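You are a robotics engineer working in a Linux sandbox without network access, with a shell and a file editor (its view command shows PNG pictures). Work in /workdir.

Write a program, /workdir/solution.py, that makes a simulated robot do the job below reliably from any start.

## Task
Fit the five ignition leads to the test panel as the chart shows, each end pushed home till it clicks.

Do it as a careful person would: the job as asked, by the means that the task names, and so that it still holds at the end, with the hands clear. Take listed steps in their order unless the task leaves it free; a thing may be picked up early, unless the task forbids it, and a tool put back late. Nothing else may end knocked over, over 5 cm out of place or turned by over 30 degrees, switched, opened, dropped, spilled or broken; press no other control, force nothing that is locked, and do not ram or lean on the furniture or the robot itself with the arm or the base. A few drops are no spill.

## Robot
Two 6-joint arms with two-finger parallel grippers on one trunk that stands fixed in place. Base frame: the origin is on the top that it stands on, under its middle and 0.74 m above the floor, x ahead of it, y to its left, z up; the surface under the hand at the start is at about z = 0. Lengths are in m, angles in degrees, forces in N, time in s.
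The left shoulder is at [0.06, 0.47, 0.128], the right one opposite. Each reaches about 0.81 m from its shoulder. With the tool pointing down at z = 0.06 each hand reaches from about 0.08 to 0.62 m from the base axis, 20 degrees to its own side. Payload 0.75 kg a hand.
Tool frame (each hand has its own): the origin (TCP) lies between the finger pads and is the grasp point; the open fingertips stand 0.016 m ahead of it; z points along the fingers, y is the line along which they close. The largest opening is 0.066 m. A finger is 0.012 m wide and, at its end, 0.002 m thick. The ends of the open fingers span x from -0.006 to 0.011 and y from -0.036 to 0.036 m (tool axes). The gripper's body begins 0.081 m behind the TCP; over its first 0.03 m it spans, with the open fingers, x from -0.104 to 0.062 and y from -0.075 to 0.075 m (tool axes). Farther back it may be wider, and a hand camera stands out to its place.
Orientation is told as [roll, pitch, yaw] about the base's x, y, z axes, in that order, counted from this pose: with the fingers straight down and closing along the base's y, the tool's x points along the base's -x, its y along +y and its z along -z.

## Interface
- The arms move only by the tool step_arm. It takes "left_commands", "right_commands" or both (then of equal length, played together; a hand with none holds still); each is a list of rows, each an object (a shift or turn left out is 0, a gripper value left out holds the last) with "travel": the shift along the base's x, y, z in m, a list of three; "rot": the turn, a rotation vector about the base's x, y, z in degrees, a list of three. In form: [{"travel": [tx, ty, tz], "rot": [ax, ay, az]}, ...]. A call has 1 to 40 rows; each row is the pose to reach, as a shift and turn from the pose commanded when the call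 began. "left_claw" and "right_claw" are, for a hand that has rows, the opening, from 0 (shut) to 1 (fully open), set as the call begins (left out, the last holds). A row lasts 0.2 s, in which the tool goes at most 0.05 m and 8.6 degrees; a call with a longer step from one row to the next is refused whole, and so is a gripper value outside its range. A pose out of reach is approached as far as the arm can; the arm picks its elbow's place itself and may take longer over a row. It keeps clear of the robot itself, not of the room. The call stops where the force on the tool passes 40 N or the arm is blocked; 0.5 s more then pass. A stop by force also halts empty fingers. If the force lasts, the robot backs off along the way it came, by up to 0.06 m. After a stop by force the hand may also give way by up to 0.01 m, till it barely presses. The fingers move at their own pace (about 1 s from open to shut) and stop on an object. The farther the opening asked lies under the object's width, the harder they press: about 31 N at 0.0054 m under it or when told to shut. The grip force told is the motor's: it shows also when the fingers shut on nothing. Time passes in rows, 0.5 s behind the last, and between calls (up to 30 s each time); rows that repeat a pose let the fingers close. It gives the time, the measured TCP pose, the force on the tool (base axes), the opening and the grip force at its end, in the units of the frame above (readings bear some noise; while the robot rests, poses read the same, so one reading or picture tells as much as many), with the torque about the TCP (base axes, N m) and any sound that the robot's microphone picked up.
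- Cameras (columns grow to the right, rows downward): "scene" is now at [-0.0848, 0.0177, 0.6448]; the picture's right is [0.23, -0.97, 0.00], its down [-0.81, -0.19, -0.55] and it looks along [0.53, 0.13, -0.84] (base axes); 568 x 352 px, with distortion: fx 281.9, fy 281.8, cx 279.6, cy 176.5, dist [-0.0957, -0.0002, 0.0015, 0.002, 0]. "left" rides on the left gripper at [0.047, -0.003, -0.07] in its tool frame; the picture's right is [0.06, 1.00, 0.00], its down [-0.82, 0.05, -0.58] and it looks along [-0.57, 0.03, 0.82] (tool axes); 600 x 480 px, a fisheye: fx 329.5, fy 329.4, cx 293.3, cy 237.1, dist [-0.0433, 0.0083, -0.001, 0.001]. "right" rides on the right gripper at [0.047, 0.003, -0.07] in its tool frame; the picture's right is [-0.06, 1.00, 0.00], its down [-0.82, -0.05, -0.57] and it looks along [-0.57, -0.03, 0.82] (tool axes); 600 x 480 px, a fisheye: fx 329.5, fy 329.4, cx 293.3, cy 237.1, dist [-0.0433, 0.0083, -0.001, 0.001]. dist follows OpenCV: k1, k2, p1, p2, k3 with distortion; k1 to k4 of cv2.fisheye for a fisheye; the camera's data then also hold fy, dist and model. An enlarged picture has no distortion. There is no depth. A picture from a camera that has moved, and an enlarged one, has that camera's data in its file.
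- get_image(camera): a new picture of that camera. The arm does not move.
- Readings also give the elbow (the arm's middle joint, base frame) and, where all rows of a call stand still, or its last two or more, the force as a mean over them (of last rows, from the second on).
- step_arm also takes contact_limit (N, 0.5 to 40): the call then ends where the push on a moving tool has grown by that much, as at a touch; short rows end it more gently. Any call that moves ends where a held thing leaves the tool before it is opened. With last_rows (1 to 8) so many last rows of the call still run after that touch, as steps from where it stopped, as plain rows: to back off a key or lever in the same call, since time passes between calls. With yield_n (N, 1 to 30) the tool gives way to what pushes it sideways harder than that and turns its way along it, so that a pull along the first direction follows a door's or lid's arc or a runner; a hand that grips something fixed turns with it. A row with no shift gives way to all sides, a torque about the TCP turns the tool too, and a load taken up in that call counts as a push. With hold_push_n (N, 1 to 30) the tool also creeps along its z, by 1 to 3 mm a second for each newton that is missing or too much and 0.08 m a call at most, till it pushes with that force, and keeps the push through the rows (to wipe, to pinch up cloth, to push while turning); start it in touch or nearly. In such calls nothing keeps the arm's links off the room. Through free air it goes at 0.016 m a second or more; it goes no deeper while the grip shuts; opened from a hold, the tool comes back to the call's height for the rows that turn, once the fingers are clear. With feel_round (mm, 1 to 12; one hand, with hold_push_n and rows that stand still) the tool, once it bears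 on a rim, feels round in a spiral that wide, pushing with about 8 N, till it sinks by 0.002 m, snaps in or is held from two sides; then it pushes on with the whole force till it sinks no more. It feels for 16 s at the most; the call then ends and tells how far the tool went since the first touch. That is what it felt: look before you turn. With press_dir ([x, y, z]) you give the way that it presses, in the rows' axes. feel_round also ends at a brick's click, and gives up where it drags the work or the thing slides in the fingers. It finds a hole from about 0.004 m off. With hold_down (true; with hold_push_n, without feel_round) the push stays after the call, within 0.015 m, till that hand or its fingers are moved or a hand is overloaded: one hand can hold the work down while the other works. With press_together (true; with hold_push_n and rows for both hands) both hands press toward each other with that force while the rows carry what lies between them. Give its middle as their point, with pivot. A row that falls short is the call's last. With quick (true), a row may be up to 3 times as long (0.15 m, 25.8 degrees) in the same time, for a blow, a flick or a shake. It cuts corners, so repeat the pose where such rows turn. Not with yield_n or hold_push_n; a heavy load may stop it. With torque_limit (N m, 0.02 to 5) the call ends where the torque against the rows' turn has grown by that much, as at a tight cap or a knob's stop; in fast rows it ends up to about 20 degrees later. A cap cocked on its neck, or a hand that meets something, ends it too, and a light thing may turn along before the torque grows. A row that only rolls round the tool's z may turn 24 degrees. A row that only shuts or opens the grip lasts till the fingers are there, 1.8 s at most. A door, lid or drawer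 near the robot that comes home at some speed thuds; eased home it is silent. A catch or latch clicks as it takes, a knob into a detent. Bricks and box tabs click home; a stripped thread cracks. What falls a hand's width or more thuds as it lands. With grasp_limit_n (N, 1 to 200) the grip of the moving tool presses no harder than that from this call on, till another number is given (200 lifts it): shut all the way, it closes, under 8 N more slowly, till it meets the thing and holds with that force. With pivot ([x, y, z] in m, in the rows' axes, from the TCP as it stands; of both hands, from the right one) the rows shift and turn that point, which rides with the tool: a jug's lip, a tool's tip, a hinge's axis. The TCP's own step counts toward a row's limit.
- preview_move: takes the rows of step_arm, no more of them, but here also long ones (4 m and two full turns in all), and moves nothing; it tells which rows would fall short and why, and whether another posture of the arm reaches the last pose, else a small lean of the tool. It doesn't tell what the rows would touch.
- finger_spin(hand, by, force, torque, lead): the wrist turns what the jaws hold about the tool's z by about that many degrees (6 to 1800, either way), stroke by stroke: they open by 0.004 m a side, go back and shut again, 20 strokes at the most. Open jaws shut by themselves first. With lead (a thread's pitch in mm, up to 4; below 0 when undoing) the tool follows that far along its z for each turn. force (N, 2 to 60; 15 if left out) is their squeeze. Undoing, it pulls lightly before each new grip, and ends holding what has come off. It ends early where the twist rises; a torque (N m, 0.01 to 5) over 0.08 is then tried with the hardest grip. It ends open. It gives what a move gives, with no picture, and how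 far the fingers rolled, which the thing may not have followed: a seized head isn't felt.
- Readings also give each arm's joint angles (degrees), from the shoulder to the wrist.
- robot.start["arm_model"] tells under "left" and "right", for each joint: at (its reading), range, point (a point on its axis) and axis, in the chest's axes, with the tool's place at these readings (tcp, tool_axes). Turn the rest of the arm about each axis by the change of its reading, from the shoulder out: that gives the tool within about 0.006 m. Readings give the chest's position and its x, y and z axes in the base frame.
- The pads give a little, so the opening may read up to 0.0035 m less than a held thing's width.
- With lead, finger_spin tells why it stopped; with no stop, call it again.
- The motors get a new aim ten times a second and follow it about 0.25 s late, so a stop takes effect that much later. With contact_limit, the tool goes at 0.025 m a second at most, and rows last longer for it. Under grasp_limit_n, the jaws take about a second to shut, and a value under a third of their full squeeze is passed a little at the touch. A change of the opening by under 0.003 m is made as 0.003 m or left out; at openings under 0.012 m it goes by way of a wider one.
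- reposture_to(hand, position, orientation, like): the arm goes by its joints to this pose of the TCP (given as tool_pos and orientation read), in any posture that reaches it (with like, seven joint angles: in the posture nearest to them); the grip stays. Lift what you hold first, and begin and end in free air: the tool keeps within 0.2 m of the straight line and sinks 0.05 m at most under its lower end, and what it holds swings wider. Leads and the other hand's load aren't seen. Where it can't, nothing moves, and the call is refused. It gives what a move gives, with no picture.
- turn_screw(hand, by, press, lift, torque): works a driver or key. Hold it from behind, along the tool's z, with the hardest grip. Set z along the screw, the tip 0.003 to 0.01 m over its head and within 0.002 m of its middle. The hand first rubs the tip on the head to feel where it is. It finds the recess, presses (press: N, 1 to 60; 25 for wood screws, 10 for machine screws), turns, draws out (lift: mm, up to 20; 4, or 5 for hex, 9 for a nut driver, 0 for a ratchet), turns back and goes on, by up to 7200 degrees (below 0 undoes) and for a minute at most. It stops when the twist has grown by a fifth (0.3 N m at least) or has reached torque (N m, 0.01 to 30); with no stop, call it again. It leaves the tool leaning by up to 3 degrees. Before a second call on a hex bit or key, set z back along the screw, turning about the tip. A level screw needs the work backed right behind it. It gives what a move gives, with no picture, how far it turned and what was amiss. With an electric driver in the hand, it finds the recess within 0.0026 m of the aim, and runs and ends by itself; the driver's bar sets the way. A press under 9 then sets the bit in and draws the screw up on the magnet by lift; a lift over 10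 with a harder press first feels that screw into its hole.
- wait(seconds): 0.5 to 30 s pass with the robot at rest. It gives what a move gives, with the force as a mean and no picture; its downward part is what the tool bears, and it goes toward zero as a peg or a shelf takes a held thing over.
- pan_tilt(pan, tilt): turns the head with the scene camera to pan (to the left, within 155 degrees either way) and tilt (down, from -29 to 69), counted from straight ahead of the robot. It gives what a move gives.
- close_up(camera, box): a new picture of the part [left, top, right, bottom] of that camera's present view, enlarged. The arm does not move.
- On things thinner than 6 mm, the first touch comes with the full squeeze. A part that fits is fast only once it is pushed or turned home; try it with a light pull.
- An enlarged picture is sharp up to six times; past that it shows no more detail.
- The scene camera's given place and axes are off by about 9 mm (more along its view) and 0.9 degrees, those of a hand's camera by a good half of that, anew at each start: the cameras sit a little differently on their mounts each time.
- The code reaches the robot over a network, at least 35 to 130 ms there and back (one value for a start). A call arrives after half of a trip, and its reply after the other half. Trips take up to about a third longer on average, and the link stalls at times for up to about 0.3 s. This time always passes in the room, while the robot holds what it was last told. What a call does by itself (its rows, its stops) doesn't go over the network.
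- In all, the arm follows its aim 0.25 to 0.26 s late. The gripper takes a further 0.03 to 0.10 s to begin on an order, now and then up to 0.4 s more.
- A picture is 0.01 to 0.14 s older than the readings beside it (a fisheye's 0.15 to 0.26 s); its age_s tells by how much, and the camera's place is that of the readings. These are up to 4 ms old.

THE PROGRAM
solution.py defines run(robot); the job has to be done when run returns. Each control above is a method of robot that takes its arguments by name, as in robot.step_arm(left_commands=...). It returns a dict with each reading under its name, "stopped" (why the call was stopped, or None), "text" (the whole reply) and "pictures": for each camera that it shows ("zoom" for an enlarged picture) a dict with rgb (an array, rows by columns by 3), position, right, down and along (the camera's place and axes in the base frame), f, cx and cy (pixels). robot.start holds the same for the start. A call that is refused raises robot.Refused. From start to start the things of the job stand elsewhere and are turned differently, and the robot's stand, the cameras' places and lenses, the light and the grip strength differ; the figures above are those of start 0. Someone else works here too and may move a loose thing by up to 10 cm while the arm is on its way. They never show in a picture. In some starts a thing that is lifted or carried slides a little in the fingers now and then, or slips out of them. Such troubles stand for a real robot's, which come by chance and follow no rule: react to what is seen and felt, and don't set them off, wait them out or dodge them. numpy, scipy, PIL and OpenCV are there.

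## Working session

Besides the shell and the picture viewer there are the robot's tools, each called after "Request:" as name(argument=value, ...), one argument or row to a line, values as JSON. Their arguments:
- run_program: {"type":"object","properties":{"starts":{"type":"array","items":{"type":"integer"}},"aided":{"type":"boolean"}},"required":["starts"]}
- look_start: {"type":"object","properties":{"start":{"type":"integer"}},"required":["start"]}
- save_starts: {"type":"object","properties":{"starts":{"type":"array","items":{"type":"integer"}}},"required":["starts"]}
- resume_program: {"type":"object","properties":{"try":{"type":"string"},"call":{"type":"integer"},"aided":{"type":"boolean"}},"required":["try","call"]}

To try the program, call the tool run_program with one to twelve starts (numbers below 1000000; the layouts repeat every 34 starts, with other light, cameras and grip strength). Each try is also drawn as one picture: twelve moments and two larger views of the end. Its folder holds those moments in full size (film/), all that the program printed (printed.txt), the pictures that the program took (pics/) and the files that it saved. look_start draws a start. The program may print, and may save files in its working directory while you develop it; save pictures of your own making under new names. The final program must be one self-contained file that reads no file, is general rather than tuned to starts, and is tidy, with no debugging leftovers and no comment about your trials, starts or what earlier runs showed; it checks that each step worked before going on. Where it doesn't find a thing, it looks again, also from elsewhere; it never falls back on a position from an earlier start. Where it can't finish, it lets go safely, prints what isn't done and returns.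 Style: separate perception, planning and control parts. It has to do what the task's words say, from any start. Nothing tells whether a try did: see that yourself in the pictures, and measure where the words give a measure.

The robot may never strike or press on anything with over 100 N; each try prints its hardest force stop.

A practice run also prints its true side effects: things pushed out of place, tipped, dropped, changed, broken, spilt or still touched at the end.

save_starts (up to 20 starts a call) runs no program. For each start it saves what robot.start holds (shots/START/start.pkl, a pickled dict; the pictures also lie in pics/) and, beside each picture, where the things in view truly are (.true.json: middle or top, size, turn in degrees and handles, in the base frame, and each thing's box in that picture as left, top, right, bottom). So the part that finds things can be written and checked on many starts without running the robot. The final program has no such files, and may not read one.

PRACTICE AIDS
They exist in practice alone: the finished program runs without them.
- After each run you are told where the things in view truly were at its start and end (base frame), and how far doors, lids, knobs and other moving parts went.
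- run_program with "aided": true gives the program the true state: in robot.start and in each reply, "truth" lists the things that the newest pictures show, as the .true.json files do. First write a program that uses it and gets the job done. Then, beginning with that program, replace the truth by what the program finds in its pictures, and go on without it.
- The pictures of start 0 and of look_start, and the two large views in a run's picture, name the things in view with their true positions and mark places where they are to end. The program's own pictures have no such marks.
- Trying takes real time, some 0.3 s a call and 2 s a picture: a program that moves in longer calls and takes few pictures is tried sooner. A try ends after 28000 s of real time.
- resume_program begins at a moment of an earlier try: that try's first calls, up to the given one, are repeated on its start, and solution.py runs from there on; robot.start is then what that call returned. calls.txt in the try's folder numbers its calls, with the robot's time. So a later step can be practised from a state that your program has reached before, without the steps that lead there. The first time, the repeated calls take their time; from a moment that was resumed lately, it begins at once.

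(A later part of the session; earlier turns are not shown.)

```bash
cd /workdir; cat runs/014_start0/notes.txt | cut -c1-150
```

```text
[5] panel [ 435.1 -111.6    0. ] 0.8144 10
[6] left mount [ 3.8 -3.5 -6.8]
[9]   sighted 8 [ -1.1 -16.6   2.7] [0.  0.1 0. ]
[11]   sighted 10 [-0.4  0.6 -0.6] [-0.  0. -0.]
[13]   sighted 7 [-1.7  0.6 -0.7] [-0.1  0.1  0.1]
[15]   sighted 9 [ 1.2 -0.5 -0.6] [-0. -0.  0.]
[17]   sighted 8 [-0.1 -0.   0.3] [-0.1  0.   0.1]
[20] right mount [ 1.7 -2.9 -0.8]
[22]   sighted 9 [ -3.3 -16.7  -3.2] [-0.1  0.   0.1]
[24]   sighted 10 [-0.3  0.5  0.3] [-0.   0.1  0. ]
[26]   sighted 7 [ 0.9 -0.2  1. ] [-0.1 -0.1  0.1]
[28]   sighted 9 [0.3 0.3 0.2] [-0.  0.  0.]
[30]   sighted 7 [-0.   0.3  0.2] [-0.   0.1  0. ]
[33] survey 10 plugs [3, 8, 2, 5, 3]
[33] left boot 2 [-76.7 248.2   8.5] 38
[36]     fit 0.82 0.95
[36]   lying [-2.4 -2.9  1.6] 1 [321.6 108.8  10.1]
[36]   grip 26 0 0.044 0.027 0.0
[38]   down [-0.6  1.2  0.5] [ 0.1 -1.1  5. ]
[39]   shut 0.0156 [-0.7  0.9  0.4]
[41]     fit 0.69 0.96
[41]   held 0.0154 [0.4 0.1 0.4] [-0.1  0.2 -0.2]
[43]   sighted 3 [0.3 0.8 0.1] [-0.2  0.3  0.2]
[45]     fit 0.55 0.93
[45]   held 0.0154 [-0.1  0.2  0.1] [-0.1 -0.1 -0.2]
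[45]   fit 2 0 0.0 0 0
[49]    set [-23.7  -0.7   0.2] [0.1 0.2] [0.5 0.7 1.3] 
[50]    enter [-20.8  -2.2  -0.7] [-0.  -0.2] [-5.8  9.6  1. ] 
[51]    press 7 [-20.6  -2.8  -1.9] [0.5 0.1] [-9.8 10.7  2.1] 
[52]    ease [-20.6  -2.9  -2.7] [ 0.5 -0.1] [-6.1  3.2  3.1] 
[56]     fit 0.5 0.93
[56]   held 0.0154 [-1.1  0.4 -2.6] [-0.3 -3.6 -0.5]
[56]   fit 2 0 0.0 0 0
[61]    set [-23.6  -0.2  -3.5] [ 0.2 -0.1] [ 4.6 -8.5 -0.2] 
[62]    enter [-20.1  -0.4   1.3] [-0.  -0.2] [-4.7  8.3 -1.1] 
[63]    press 7 [-19.8  -1.1  -0.1] [0.8 0.4] [-9.4  8.9  1. ] 
[64]    ease [-19.5  -1.2  -1.1] [0.8 0.5] [-6.8  3.7  1.9] 
[68]     fit 0.53 0.9
[68]   held 0.0154 [-0.3 -0.  -1.1] [-0.  -1.4  0. ]
[68]   fit 2 0 0.0 0 1.3
[71]    set [-24.5  -0.8   1.4] [ 0.2 -0.1] [-4.7  7.7 -1.2] 
[72]    enter [-19.8  -1.5   0.4] [-0.1 -0.2] [-5.9  7.5 -1. ] 
[73]    press 7 [-19.8  -1.7  -2.9] [0.7 0.3] [-10.2  10.3   1.1] 
[74]    ease [-19.5  -1.5  -3.6] [0.5 0.2] [-6.6  3.4  2.1] 
[78]     fit 0.53 0.96
[78]   held 0.0152 [-1.4 -0.5 -5.6] [ 0.1 -7.2  0.7]
[78]   fit 2 0 0.0 0 -1.3
[81]    set [-24.4  -0.5  -1. ] [0.1 0.2] [-4.8  8.2 -2. ] 
[82]    enter [-19.7  -0.   -0.9] [-0.1  0.1] [-6.4  8.  -1.7] 
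[83]    press 7 [-19.3  -1.4  -4.4] [0.8 0.1] [-10.8  10.9   0.5] 
[84]    ease [-14.   -1.   -3.8] [ 0.4 -0.5] [-5.8  4.7 -0.8] 
[88]     fit 0.52 0.76
[88]   held 0.0147 [-0.8 -1.1 -3. ] [ 0.3 -4.   1.4]
[88]   fit 2 0 0.03 1.3 0
[92]    set [-24.2   0.4  -0.1] [ 0.1 -0. ] [-6.3  7.9 -1.5] 
[93]    enter [-19.6   0.4  -0.2] [ 0.1 -0.1] [-4.6  4.1 -0.4] 
[94]    press 7 [-13.9  -1.7  -0.6] [ 0.6 -0.2] [-9.4  9.5  1.6] 
[95]    press 13 [-12.8  -2.3  -2.1] [ 1.3 -0.8] [-15.9  11.8   4. ] 
[96]    press 19 [-4.9 -2.5 -2.7] [ 2.9 -3. ] [-21.4  12.7   3.5] 
[97]    press 24 [ 1.4 -2.3 -3.2] [ 3.6 -3.2] [-25.9  12.8   2.2] snap
[98]    ease [ 1.4 -2.3 -3.2] [ 4.  -3.2] [-4.4  4.3 -0.6] snap
[99]    open [ 5.5 -0.1 -0. ] [ 0.2 -1.2  0.6]
[100]    off [ 6.8 -2.2 -4.1] [-0.1  0.  -3.5]
[105] survey 9 plugs [3, 8, 2, 5, 3]
[105]   free end margin 23.1
[105] left orange blue [-84.7 315.9   7.5] 58
[107]     fit 0.82 0.97
[107]   lying [-1.5 -2.8  1.3] 0 [330.2 177.4   8.8]
[107]   grip 33 0 0.031 0.025 0.45
[110]   down [ 0.  -1.   0.7] [-1.6 -0.2  7.3]
[111]   shut 0.0128 [-0.2 -1.1  0.7]
[113]     fit 0.55 0.72
[113]   held 0.0128 [-0.4  0.2  0.6] [-0.3  0.2 -0.5]
[115]   sighted 2 [-1.1  0.9  0.3] [-1.   0.7  0.4]
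[117]     fit 0.47 0.63
[117]   held 0.0128 [-0.1  0.1  0.1] [-0.1 -0.2 -0.2]
[117]   fit blue 25 0.28 0 0
[122]    set [-15.5  -0.4   2. ] [-0.2  0.4] [-0.2  0.3 -2.3] snap
[123]    enter [-14.2  -2.9   2.8] [-0.2 -0.3] [-5.   8.7  0.9] 
[124]    press 7 [-14.1 -10.7   0. ] [ 0.3 -1.6] [-8.5 12.9  1.2] 
[125]    ease [-14.1 -10.9   0.1] [ 0.4 -1.4] [-5.7  2.8  1.2] 
[129]     fit 0.5 0.75
[129]   held 0.0128 [-0.4 -0.1  0.3] [ 0.1 -0.6  0.2]
[129]   fit blue 25 0.29 0 0
[133]    set [-15.9  -0.8   0.2] [-0.2 -0.1] [-4.1 11.4  1. ] 
[134]    enter [-12.5   0.3  -1. ] [-0.1  0.1] [-5.7 12.4  0.4] 
[135]    press 7 [-9.3 -1.5 -2.1] [ 0.9 -0.3] [-7.6 11.2  2.4] 
[136]    press 13 [-7.4 -2.4 -3.8] [ 1.9 -1.1] [-13.8  14.4   4.1] 
[137]    press 19 [-6.2 -2.5 -4.6] [ 2.5 -0.8] [-17.   16.    4.1] 
[138]    press 24 [-6.1 -2.7 -5.1] [ 4.2 -0. ] [-9.3 14.1  3.8] 
[139]    press 28 [-5.9 -2.8 -5.4] [5.7 0.6] [-11.   17.9   3.3] 
[140]    ease [-6.5 -2.7 -5.4] [ 5.9 -0.3] [-4.4  5.6  2.2] 
[144]     fit 0.53 0.53
[144] SETBACK the plug is not seen between the fingers
[152] survey 9 plugs [3, 2, 5, 8, 3]
[152]   free end margin 23.1
[152] left orange blue [-14.8 287.6   7.5] 40
[155]     fit 0.81 0.97
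[155]   lying [-3.2 -2.2  2.2] -2 [392.4 156.2   9.7]
[155]   grip 33 -10 0.031 0.025 0.94
[158]   down [0.7 1.5 1.5] [ 0.9 -0.9  2.8]
[159]   shut 0.0128 [0.4 1.2 1.3]
[161]     fit 0.6 0.8
[161]   held 0.0128 [ 1.1 -0.2  0.2] [-0.1 -0.2 -0.1]
[163]   sighted 2 [-1.   0.5  0.5] [-0.9  0.5  0.4]
[165]     fit 0.54 0.82
[165]   held 0.0128 [ 0.1  0.1 -0.2] [-0.1 -0.1 -0.2]
[165]   fit blue 25 0.31 0 0
[169]    set [-15.4  -0.6   0.1] [-0.1 -0.2] [-3.6  7.4  0.4] 
[170]    enter [-12.5  -0.8  -0.9] [0.1 0.1] [-6.8 13.7  0.6] 
[171]    press 7 [-12.7  -1.9  -1.4] [ 1.  -0.2] [-9.  13.   3.5] 
[172]    ease [-12.4  -1.8  -1.5] [ 0.9 -0.9] [-5.5  2.9  2. ] 
[176]     fit 0.59 0.85
[176]   held 0.0128 [-0.8  0.1 -1.6] [-0.1 -3.  -0.2]
[176]   fit blue 25 0.62 0 0
[181]    set [-15.1   0.3   1.1] [0.  0.3] [-1.2  4.5 -2.7] 
[182]    enter [-13.4  -2.    1.8] [ 0.  -0.4] [-5.9 12.  -0.3] 
[183]    press 7 [-13.4 -10.5  -0.7] [ 0.6 -1.7] [-8.8 13.8  0.4] 
[184]    ease [-11.8 -13.2  -0.8] [ 0.3 -2.3] [-5.5  3.8  1.1] 
[188]     fit 0.56 0.87
[188]   held 0.0128 [ 0.5 -1.   0.8] [0.9 1.9 1.6]
[188]   fit blue 25 0.44 0 1.3
[193]    set [-15.7   1.1  -0.7] [ 0.3 -0.1] [ 3.9 -8.1  0.2] 
[194]    enter [-13.6  -1.4   2.7] [-0.  0.] [-7.6 12.8 -0.2] 
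[195]    press 7 [-13.5 -10.3   1.1] [ 0.5 -1. ] [-8.9 14.5  0.1] 
[196]    ease [-13.4 -10.9  -2.8] [ 0.5 -1.4] [-5.3  2.3  1.1] 
[200]     fit 0.59 0.87
[200]   held 0.0128 [-0.1  0.5 -0.2] [-0.5 -0.5 -0.8]
[200]   fit blue 25 0.42 0 -1.3
[205]    set [-15.2  -0.4  -2. ] [-0.   0.1] [-1.5  3.6 -2.4] 
[206]    enter [-12.   -0.7   0.3] [0.3 0.2] [-6.5 13.6 -0.2] 
[207]    press 7 [-12.6  -2.2  -1.3] [1.5 0. ] [-9.2 13.6  3. ] 
[208]    ease [-11.9  -1.4  -1.5] [ 0.6 -2. ] [-4.1  1.3  0.3] 
[212]     fit 0.61 0.97
[212]   held 0.013 [-0.6 -0.7 -0.6] [ 0.6 -1.3  1.1]
[212]   fit blue 25 0.77 1.3 0
[217]    set [-15.5   1.6  -2.9] [-0.   0.3] [-0.6  2.3 -3.8] 
[218]    enter [-13.3  -0.4   2. ] [0.3 0. ] [-6.  13.1 -0.9] 
[219]    press 7 [-12.8  -3.2  -0.9] [ 1.3 -0.9] [-9.1 12.   2. ] 
[220]    ease [-9.6 -1.6 -0.3] [ 0.7 -1.8] [-5.3  2.4  0.8] 
[224]     fit 0.53 0.67
[224]   held 0.0128 [2.8 0.5 6.4] [-0.7 11.2 -0.6]
[224]   fit blue 25 0.25 -1.3 0
[229]    set [-16.2  -2.1   1.1] [-0.4 -0. ] [-1.1  2.6 -1. ] 
[230]    enter [-12.7  -3.5   1.8] [ 0.3 -0.3] [-4.   8.5  0.4] 
[231]    press 7 [-12.3 -11.2  -0.2] [ 0.9 -1.3] [-8.  13.5  1.2] 
[232]    ease [-11.4 -12.7   0.1] [ 0.7 -1.8] [-5.7  4.1  1.5] 
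[234] SETBACK the plug does not go home
[243] survey 9 plugs [3, 10, 5, 2, 3]
[243]   free end margin 21.0
[243] left orange blue [-113.9  317.3    7.5] 73
[246]     fit 0.8 0.96
[246]   lying [-1.5 -2.2  2.8] -3 [307.5 176.   10.3]
[246]   grip 33 0 0.031 0.025 0.44
[249]   down [ 0.5 -0.4  1.8] [ 0.4 -1.6  2.7]
[250]   shut 0.0132 [ 0.1 -0.   0.8]
[252]     fit 0.58 0.82
[252]   held 0.0132 [-0.2  0.3  0.7] [-0.4 -1.1 -0.6]
[254]   sighted 2 [-1.1  0.7 -0.6] [-0.9  0.6 -0.2]
[256]     fit 0.51 0.75
[256]   held 0.0132 [ 0.1  0.2 -0.1] [-0.2  0.1 -0.3]
[256]   fit blue 25 0.29 0 0
[261]    set [-15.7   0.3  -2.8] [ 0. -0.] [ 3.9 -9.  -0.8] 
[262]    enter [-13.1  -1.6   2.1] [-0.   0.1] [-5.2 11.6  0.5] 
[263]    press 7 [-13.   -9.6   0.6] [ 0.6 -1. ] [-8.8 13.9  0.5] 
[264]    ease [-13.1 -11.1  -1.5] [ 0.4 -1.4] [-5.8  3.2  2. ] 
[268]     fit 0.6 0.85
[268]   held 0.0128 [-0.6 -0.2 -1.6] [ 0.1 -2.7  0.2]
[268]   fit blue 25 0.76 0 0
[273]    set [-15.6   0.9  -5. ] [ 0.2 -0.3] [  4.2 -10.6  -0.4] 
[274]    enter [-12.9  -0.4   2. ] [0.2 0.1] [-5.9 12.4 -2. ] 
[275]    press 7 [-13.1  -1.9   0.4] [1.3 0.2] [-9.7 14.4  1.2] 
[276]    ease [-10.   -0.5  -0. ] [ 0.8 -0.9] [-5.2  3.3  0.5] 
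[280]     fit 0.48 0.68
[280]   held 0.013 [ 1.9 -1.   4.2] [1.  7.8 1.5]
[280]   fit blue 25 0.27 0 1.3
[285]    set [-16.4  -2.2   4.8] [ 0.1 -0. ] [-2.1  5.7 -2.3] 
[286]    enter [-13.3  -2.2   2.4] [-0.  -0.3] [-4.5  7.6  1.6] 
[287]    press 7 [-13.2 -10.   -1.1] [ 0.5 -1.6] [-8.  13.2  1.1] 
[288]    ease [-13.2 -10.6  -2.2] [ 0.3 -1.9] [-6.5  4.8  1.5] 
[292]     fit 0.49 0.6
[292]   held 0.0128 [0.9 0.6 0.6] [-0.7  2.3 -0.8]
[292]   fit blue 25 0.25 0 -1.3
[297]    set [-15.5  -0.2  -1.6] [0.1 0.2] [-1.3  5.6 -1.4] 
[298]    enter [-12.   -0.5   0. ] [0.2 0.3] [-5.5 14.6  1.1] 
[299]    press 7 [-12.3  -1.8  -0.8] [0.7 0.1] [-8.7 12.8  3.5] 
[300]    ease [-12.4  -1.8  -0.9] [ 0.5 -0. ] [-7.1  5.1  3.8] 
[304]     fit 0.5 0.62
[304]   held 0.0128 [-0.7  0.4 -1.3] [-0.4 -2.1 -0.5]
[304]   fit blue 25 0.25 1.3 0
[308]    set [-15.8   1.1  -0.3] [-0.2 -0.3] [-3.7 10.6  0.4] 
[309]    enter [-12.9  -0.6  -0.7] [0.5 0.1] [-5.9 12.   1.4] 
[310]    press 7 [-13.   -1.8  -2.2] [ 1.3 -0.4] [-8.5 11.3  4.1] 
[311]    ease [-13.   -1.7  -2.5] [ 0.8 -1.5] [-5.2  2.6  2.4] 
[315]     fit 0.6 0.6
[315]   held 0.0128 [ 2.  -0.1  2.2] [ 0.4 14.5  0.3]
[315]   fit blue 25 0.25 -1.3 0
[320]    set [-15.5  -0.3  -1.3] [ 0. -0.] [ 0.  -0.7 -1.7] 
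[321]    enter [-13.5  -2.8   2. ] [0.4 0.2] [-5.4 11.9  0.5] 
[322]    press 7 [-12.1 -12.    2.9] [ 0.4 -1.4] [-7.  12.5  1.8] 
[323]    ease [-11.8 -12.2   3.1] [ 0.3 -1.5] [-4.9  7.1  1.4] 
[325] SETBACK the plug does not go home
[331] survey 9 plugs [3, 2, 5, 3, 14]
[331]   free end margin 17.3
[331] left orange blue [-55.2  38.1   7.5] -51
[334]     fit 0.76 0.96
[334]   lying [-2.9 -0.4  4.1] 6 [359.5 -53.6  11.6]
[336]     fit 0.8 0.92
[336]   lying [-0.3  0.3  0.8] 0 [359.2 -53.3  12.4]
[336]   grip 40 0 0.031 0.025 0.78
[340]   down [ 0.3 -0.6  8.2] [ 1.2 -1.3  3. ]
[341]   shut 0.0125 [ 0.1 -0.7  8. ]
[343]     fit 0.57 1.0
[343]   held 0.0125 [4.6 0.4 7.6] [-0.2  0.3 -0.2]
[345]   sighted 3 [-0.3  0.3  0.2] [-0.5  0.3  0.2]
[347]     fit 0.56 0.92
[347]   held 0.0125 [ 0.2 -0.1 -0.3] [0.1 0.2 0.1]
[347]   fit blue 25 0.25 0 0
[352]    set [-15.5   0.4  -0.2] [-0.2  0.1] [-1.2  2.6 -0.4] 
[353]    enter [-12.3  -0.8  -0.1] [0.6 0.2] [-6.1 14.4  2.1] 
[354]    press 7 [-12.4  -3.5  -3.7] [ 1.1 -0.6] [-8.2 13.8  1.7] 
[355]    ease [-12.5  -3.8  -4.5] [ 1.2 -0.6] [-6.5  5.8  1.9] 
[359]     fit 0.7 0.95
[359]   held 0.0125 [-3.9  0.1 -5.3] [ -0.2 -11.1  -0.2]
[359]   fit blue 25 0.37 0 0
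[364]    set [-17.6   1.9 -11.5] [ 0.1 -0.2] [  5.5 -12.8  -1.3] 
[365]    enter [-13.7  -2.3   4.6] [ 0.3 -0. ] [-3.9  6.8 -0.2] 
[366]    press 7 [ 0.3 -7.9 10.7] [ 0.1 -0.9] [-7.4 12.3 -0.2] 
[367]    press 13 [  2.6 -21.2   5.4] [ 1.1 -3.1] [-12.8  15.9   0.1] 
[368]    press 19 [  4.7 -28.5  -6.2] [ 2.7 -5. ] [-19.9  18.6  -0.5] 
[369]    press 24 [ 10.1 -31.7 -14.3] [ 4.1 -5.4] [-22.8  18.8  -3.2] 
[370]    press 28 [ 10.3 -33.9 -13.2] [ 4.1 -5.4] [-21.8   9.1   2.6] 
[371]    ease [ 10.3 -33.9 -13.2] [ 4.1 -5.4] [-24.1  12.    3.4] 
[374] SETBACK the left arm was stopped: stopped in row 3 (left hand): the held thing left the tool; the commanded pose is now the measured one
[382] survey 9 plugs [3, 13, 5, 2, 3]
[382]   free end margin 18.2
[382] left orange blue [-46.6  27.3   7.5] -44
[385]     fit 0.78 0.93
[385]   lying [-3.2  0.5  3.7] 2 [365.4 -65.8  11.2]
[385]   grip 33 0 0.031 0.025 0.47
[387]   down [ 0.3  1.7 -1.9] [ 0.7 -0.2  1.8]
[388]   shut 0.013 [ 0.8  1.3 -2. ]
[390]     fit 0.5 0.63
[390]   held 0.013 [-1.1  0.5 -1.3] [-0.5  0.1 -0.8]
[392]   sighted 2 [-0.7  0.6  0.2] [-0.7  0.6  0.2]
[394]     fit 0.46 0.67
[394]   held 0.013 [ 0.3 -0.1 -0.3] [0.1 0.2 0.2]
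[394]   fit blue 25 0.29 0 0
[399]    set [-15.9  -1.2   1.1] [ 0.2 -0. ] [-3.8  6.3  1.2] 
[400]    enter [-13.2  -0.9  -0.9] [-0.1  0. ] [-7.5 14.6  2. ] 
[401]    press 7 [-13.4  -3.2  -3.6] [ 0.2 -0.8] [-8.  11.2  3.5] 
[402]    ease [-13.7  -3.6  -4.6] [ 0.2 -1.6] [-5.2  1.7  3.5] 
[406]     fit 0.62 0.78
[406]   held 0.0128 [-2.3  0.2 -3.6] [-0.3 -7.9 -0.2]
[406]   fit blue 25 3.32 0 0
[411]    set [-16.6  -0.3  -0.4] [-0.2 -0.1] [-5.2 11.4 -0.9] 
[412]    enter [-13.2  -2.1  -1. ] [-0.2 -0.3] [-6.2 12.7  0.4] 
[413]    press 7 [-13.4  -9.3  -2.5] [ 0.7 -1.3] [-9.7 14.6  0.4] 
[414]    ease [-12.2 -10.6  -4.9] [ 0.7 -2. ] [-5.   2.8 -0.1] 
[418]     fit 0.56 0.77
[418]   held 0.0128 [ 0.6 -0.1  1.6] [0.2 2.8 0.2]
[418]   fit blue 25 1.53 0 1.3
[423]    set [-16.    0.5  -3.2] [-0.1 -0.3] [  3.8 -10.2  -0.9] 
[424]    enter [-12.5   0.8   0.8] [0.2 0. ] [-5.5  8.3 -1.1] 
[425]    press 7 [-12.6  -2.   -0.7] [ 1.5 -0.1] [-9.2 12.9  0.9] 
[426]    ease [-9.8 -1.  -1.7] [ 0.9 -1.5] [-5.1  2.6 -0.7] 
[430]     fit 0.58 0.65
[430]   held 0.013 [ 1.6 -0.1 10.4] [ 0.4 20.8  0.2]
[430]   fit blue 25 0.25 0 -1.3
[433]    set [-15.5  -1.2  -1.6] [ 0.1 -0.1] [-4.1 10.1  1.7] 
[434]    enter [-11.3  -1.2  -1.3] [ 0.2 -0.1] [-3.7 10.   0.9] 
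[435]    press 7 [-6.9 -2.9 -4.3] [ 0.4 -0.5] [-6.8  9.4  3.5] 
[436]    press 13 [-4.6 -5.  -8.7] [ 1.5 -1.6] [-12.6  13.2   2.8] 
[437]    press 19 [  0.8  -8.5 -15. ] [ 1.6 -3.8] [-16.1  11.8   0.9] 
[438]    press 24 [ 13.2 -14.2 -22. ] [ 2.8 -5.5] [-20.7  16.6  -3. ] 
[439]    press 28 [ 18.9 -16.4 -23.1] [ 3.  -5.4] [-24.3  20.3  -3.2] 
[440]    ease [ 18.7 -17.  -23.5] [ 3.  -6.1] [-3.4  2.8  2.5] 
[444]     fit 0.48 0.55
[444] SETBACK the plug is not seen between the fingers
[450] survey 9 plugs [3, 12, 2, 5, 3]
[450]   free end margin 18.9
[450] left orange blue [-57.   35.1   7.5] -36
[453]     fit 0.83 0.96
[453]   lying [-4.9  1.3  3.9] -3 [350.8 -60.1  11.4]
[455]     fit 0.79 0.97
[455]   lying [-0.  0.  0.] 0 [350.8 -60.1  11.4]
[455]   grip 33 0 0.031 0.025 0.5
[459]   down [0.7 2.4 1.6] [-0.2 -0.5  1.8]
[460]   shut 0.0128 [0.7 2.4 0.3]
[462]     fit 0.54 0.77
[462]   held 0.0128 [0.1 0.5 1.8] [-0.5  0.8 -0.8]
[464]   sighted 2 [-0.8  0.4  0.5] [-0.8  0.4  0.5]
[466]     fit 0.49 0.67
[466]   held 0.0128 [ 0.2 -0.2 -0.2] [0.2 0.1 0.3]
[466]   fit blue 25 0.27 0 0
[471]    set [-15.5   0.6  -4.4] [-0.  0.] [ 3.2 -7.2 -0.6] 
[472]    enter [-12.5  -0.7   1.2] [0.5 0. ] [-7.1 13.  -0.7] 
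[473]    press 7 [-12.6  -2.2  -1.3] [ 1.3 -0.2] [-9.2 13.1  2.2] 
[474]    ease [-12.   -1.5  -1.5] [ 0.7 -1.1] [-5.4  2.9  1.1] 
[478]     fit 0.5 0.65
[478]   held 0.013 [ 0.7 -0.9  1.7] [1.  3.3 1.4]
[478]   fit blue 25 0.27 0 0
[482]    set [-16.4   0.1  -0.4] [-0.1 -0.1] [-3.6  9.6 -0.3] 
[483]    enter [-12.5  -1.4   0.6] [0.2 0.2] [-5.8 13.1  0.3] 
[484]    press 7 [-12.7  -3.4  -1.5] [1.1 0.2] [-8.3 12.   2.6] 
[485]    ease [-12.6  -3.4  -2.3] [ 0.8 -0.7] [-5.8  2.4  3.2] 
[489]     fit 0.54 0.8
[489]   held 0.0128 [-1.5  1.1 -2.1] [-1.1 -4.6 -1.6]
[489]   fit blue 25 0.28 0 1.3
[494]    set [-15.3  -0.4   0.7] [0.1 0.2] [ 2.8 -6.1 -2.1] 
[495]    enter [-12.2   0.1   1.3] [ 0.1 -0.2] [-5.3 10.5 -0.3] 
[496]    press 7 [-12.3  -1.9  -1.7] [ 1.4 -0.2] [-8.8 11.5  2.5] 
[497]    ease [-10.   -1.3  -1.8] [ 0.8 -1.6] [-4.2  0.1  0.6] 
[501]     fit 0.54 0.47
[501] SETBACK the plug is not seen between the fingers
[510] survey 9 plugs [3, 2, 5, 3, 10]
[510]   free end margin 21.4
[510] left orange blue [-28.7 287.    7.5] 45
[513]     fit 0.8 0.95
[513]   lying [-2.9 -2.1  2.7] -2 [380.3 153.9  10.2]
[515]     fit 0.82 0.92
[515]   lying [ 0.3 -0.6  0.6] 0 [380.7 153.3  10.8]
[517]     fit 0.82 0.96
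[517]   lying [-0.2  0.7 -0.3] 0 [380.4 154.   10.5]
[518]   grip 33 -10 0.031 0.025 0.94
[521]   down [-0.5 -0.4 -0.6] [-0.7 -2.4 10. ]
[522]   shut 0.0132 [-0.8 -0.8 -1.6]
[524]     fit 0.56 0.75
[524]   held 0.0132 [-1.3 -0.2 -1.1] [-0.1 -0.2 -0.2]
[526]   sighted 2 [-1.1  0.6 -0.1] [-1.1  0.6 -0.1]
[528]     fit 0.52 0.8
[528]   held 0.0132 [-0.   0.1 -0.1] [-0.1 -0.2 -0.2]
[528]   fit blue 25 0.3 0 0
[533]    set [-15.6  -0.1   0.5] [ 0.1 -0. ] [-2.6  6.  -1.4] thud
[534]    enter [-11.9  -0.1  -0.1] [-0.2  0.2] [-4.2 10.6  0.7] 
[535]    press 7 [-12.1  -3.3  -2.7] [ 1.2 -0.4] [-9.5 13.2  3.4] 
[536]    ease [-10.2  -2.4  -3.4] [ 0.7 -2.1] [-3.9  1.3  0.6] 
[540]     fit 0.48 0.67
[540]   held 0.013 [ 0.7 -0.7  1. ] [0.7 2.7 1.1]
[540]   fit blue 25 0.3 0 0
[545]    set [-15.3  -1.    0.9] [ 0.5 -0.1] [-1.6  5.2 -1.4] 
[546]    enter [-12.1  -0.8   0. ] [-0.3 -0.3] [-5.3 12.1  2. ] 
[547]    press 7 [-12.1  -2.2  -1. ] [ 0.5 -0.1] [-9.3 13.2  3.1] 
[548]    ease [-12.   -2.   -1.7] [ 0.2 -1.1] [-5.2  2.4  3. ] 
[552]     fit 0.53 0.63
[552]   held 0.0128 [-1.3  0.7 -2. ] [-0.7 -4.2 -1.1]
[552]   fit blue 25 0.37 0 1.3
[557]    set [-15.7  -0.6  -0.3] [-0.  0.] [ 3.7 -9.  -0.2] 
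[558]    enter [-12.7   0.2   1.8] [0.1 0. ] [-4.8 10.8 -1.2] 
[559]    press 7 [-12.7  -2.3  -1.3] [ 1.3 -0.3] [-8.2 11.1  2.5] 
[560]    ease [-10.1  -1.   -0.8] [ 0.6 -1.2] [-4.5  1.6  0.5] 
[564]     fit 0.5 0.6
[564]   held 0.013 [ 1.8 -0.8  3.1] [0.8 7.3 1.3]
[564]   fit blue 25 0.27 0 -1.3
[569]    set [-15.5   0.1  -1.6] [-0.1  0.2] [-2.6  8.6  1.9] 
[570]    enter [-13.6  -3.6  -2.4] [ 0.2 -0.4] [-5.8 12.2  0.7] 
[571]    press 7 [-11.4 -13.   -3.7] [ 0.3 -2. ] [-7.2 12.3  0.8] 
[572]    ease [-10.2 -13.2  -3.7] [ 0.3 -2.1] [-5.6  8.   0.3] 
[576]     fit 0.48 0.48
[576] SETBACK the plug is not seen between the fingers
[585] survey 9 plugs [3, 2, 5, 3]
```

```bash
cd /workdir && ls && wc -l src/* dev/* && cat src/g_control.py
```

```text
__pycache__
dev
pics
runs
shots
solution.py
src
start0
view
    139 src/a_geometry.py
    108 src/b_parts.py
     75 src/bb_kinematics.py
    243 src/c_panel.py
    350 src/d_leads.py
    281 src/f_planning.py
    125 src/g_control.py
    308 src/h_task.py
   1629 dev/all_src.py
      8 dev/ba1.pkl
     60 dev/ba1.py
     36 dev/base0.py
      5 dev/build.sh
     14 dev/c1.py
     13 dev/e2.py
     42 dev/e3.py
     18 dev/e4.py
     53 dev/e5.py
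     30 dev/e6.py
     12 dev/e7.py
     16 dev/e8.py
      9 dev/e9.py
     34 dev/ell.py
     62 dev/fing.py
     43 dev/fitlib.py
     44 dev/g1.py
   2357 dev/k1.pkl
     30 dev/k1.py
      8 dev/k2.py
   2391 dev/k3.pkl
     26 dev/k3.py
     37 dev/k4.py
     12 dev/k5.py
     17 dev/k6.py
     14 dev/k7.py
      7 dev/last.py
     15 dev/lay.py
     39 dev/lib.py
     29 dev/logproxy.py
     11 dev/lv.py
     14 dev/mont.py
     19 dev/o1.py
     12 dev/p1.py
      2 dev/panels.pkl
     29 dev/panels.py
     18 dev/prof.py
     35 dev/prof2.py
     17 dev/s1.py
     13 dev/t1.py
      8 dev/t2.py
     22 dev/t3.py
     25 dev/t4.py
     25 dev/t5.py
     15 dev/t6.py
   9004 total
# ======================================================================================
# Control: one arm
# ======================================================================================


class Setback(Exception):
    """A step did not work; the job looks again and tries anew."""


def zoom_box(view, points, margin):
    pixels = view.project(np.reshape(points, (-1, 3)))
    low = np.clip(pixels.min(0) - margin, 0, view.size - 40)
    high = np.clip(pixels.max(0) + margin, low + 40, view.size)
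    return [int(value) for value in (*low, *high)]


class Arm:
    """Moves one arm to true poses and takes pictures with its camera."""

    PLAY = np.radians([0.14, 0.55, 0.45, 0.16, 0.2, 0.14])
    FINGER_BOX, HELD_BOX, HOVER_BOX = [170, 100, 430, 360], [170, 80, 430, 340], [150, 0, 450, 300]

    def __init__(self, robot, hand):
        self.robot, self.hand, self.side = robot, hand, SIDES[hand]
        self.nominal = Kinematics.of(robot.start, hand)
        self.calibration = Calibration(self.nominal, ORIGIN)
        self.lens = View(robot.start["pictures"][hand])
        self.heard, self.held = "", None
        self.take(robot.start)
        self.mount = self.reading.inverse() @ self.lens.pose
        self.slack = np.zeros(6)

    @property
    def model(self):
        return self.calibration.model

    @property
    def pose(self):
        return self.model.forward(self.angles)

    def take(self, reply):
        """Note the readings of a reply."""
        axes = Rotation.from_euler("xyz", reply[f"{self.hand}_orientation"], degrees=True).as_matrix() @ TOOL_DOWN
        self.reading = Pose(np.array(reply[f"{self.hand}_tool_pos"]), axes)
        rough = np.radians(reply[f"{self.hand}_joint angles"])[JOINTS]
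        fine = self.nominal.inverse(self.reading, rough)
        self.angles = fine if fine is not None and np.abs(fine - rough).max() < 0.03 else rough
        self.opening = reply[f"{self.hand}_opening"]
        self.force = np.array(reply.get(f"{self.hand}_mean force", reply[f"{self.hand}_wrist_force"]))
        self.heard += str(reply.get("heard", ""))
        return reply

    def send(self, steps, opening=None, **options):
        """Play shifts and turns, counted from the present command."""
        options[f"{self.hand}_commands"] = [{"travel": step[:3].tolist(), "rot": np.degrees(step[3:]).tolist()}
                                            for step in steps]
        if opening is not None:
            options[f"{self.hand}_claw"] = float(np.clip(opening / FULL_OPENING, 0, 1))
        return self.take(self.robot.step_arm(**options))

    def grip(self, opening):
        return self.send([np.zeros(6)], opening)

    def press(self, direction, force, seconds):
        """Push along a direction while giving way sideways, so that the push stays straight."""
        self.slack = np.zeros(6)
        return self.send([np.zeros(6)] * round(seconds / 0.2), hold_push_n=force, press_dir=direction.tolist(),
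                         yield_n=min(force, 2))

    def follow(self, path, pace=40 * MM, opening=None):
        """Pass through these postures; each joint's command leads by the play that it has to take up."""
        before, slack = self.angles, self.slack
        poses = [self.nominal.forward(before + self.PLAY * slack)]
        for angles in path:
            slack = np.clip(slack + (angles - before) / np.radians(0.04), -1, 1)
            goal, before = self.nominal.forward(angles + self.PLAY * slack), angles
            first = poses[-1]
            step = first.to(goal)
            count = int(max(norm(step[:3]) / pace, norm(step[3:]) / 0.125) + 0.999) or 1
            poses += [first.moved(step[:3] * k / count, step[3:] * k / count) for k in range(1, count + 1)]
        self.slack = slack
        while len(poses) > 1:
            steps = [poses[0].to(pose) for pose in poses[1:25]]
            reply = self.send(steps + steps[-1:], opening)
            if reply["stopped"]:
                self.slack = np.zeros(6)
                raise Setback(f"the {self.hand} arm was stopped: {reply['stopped']}")
            poses = poses[len(steps):]

    def go(self, pose, pace=20 * MM, opening=None):
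        """Move on a straight line to a pose nearby."""
        goal = self.model.inverse(pose, self.angles)
        if goal is None:
            raise Setback(f"the {self.hand} arm cannot reach that far")
        self.follow(line(self.model, self.angles, goal, pace), pace * 1.5, opening)

    def settle(self, pose, tolerance, point=(0.0, 0.0, 0.0), tries=4):
        """Correct until a point of the tool is that near to its place at the pose."""
        for _ in range(tries):
            if norm(pose.apply(point) - self.pose.apply(point)) < tolerance:
                break
            self.go(pose)

    def travel(self, room, pose, height, opening=None, pace=40 * MM):
        goal = self.model.posture(pose)
        width = max(self.opening, opening or 0)
        path = None if goal is None else plan_route(room, self.model, self.angles, goal, width, height)
        if path is None:
            raise Setback(f"the {self.hand} arm has no clear way")
        self.follow(path, pace, opening)

    def picture(self, box, tool):
        """An enlarged picture, with the camera placed for this pose of the tool, and the mask of the fingers."""
        view = View(self.robot.close_up(camera=self.hand, box=box)["pictures"]["zoom"], tool @ self.mount)
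        return view, finger_mask(view, tool, self.opening)

    def arm_solids(self):
        """Hulls round the links and the hand."""
        tool, points, _ = self.model.chain(self.angles)
        ball = unit(grid((X_AXIS, 1, 1), (Y_AXIS, 1, 1), (Z_AXIS, 1, 1)) + 1e-9)
        foot = points[1] * [1, 1, 0]
        rods = [(foot, foot, 0.125), (foot, points[1], 0.09), (points[1], points[2], 0.06), (points[2], points[4], 0.06)]
        hand = [tool.apply(balls[:, None, :3] + (balls[:, 3, None, None] + 8 * MM) * ball)
                for balls in (HAND_BODY, finger_balls(self.opening))]
        return [np.r_[a + radius * ball, b + radius * ball] for a, b, radius in rods] + hand
```

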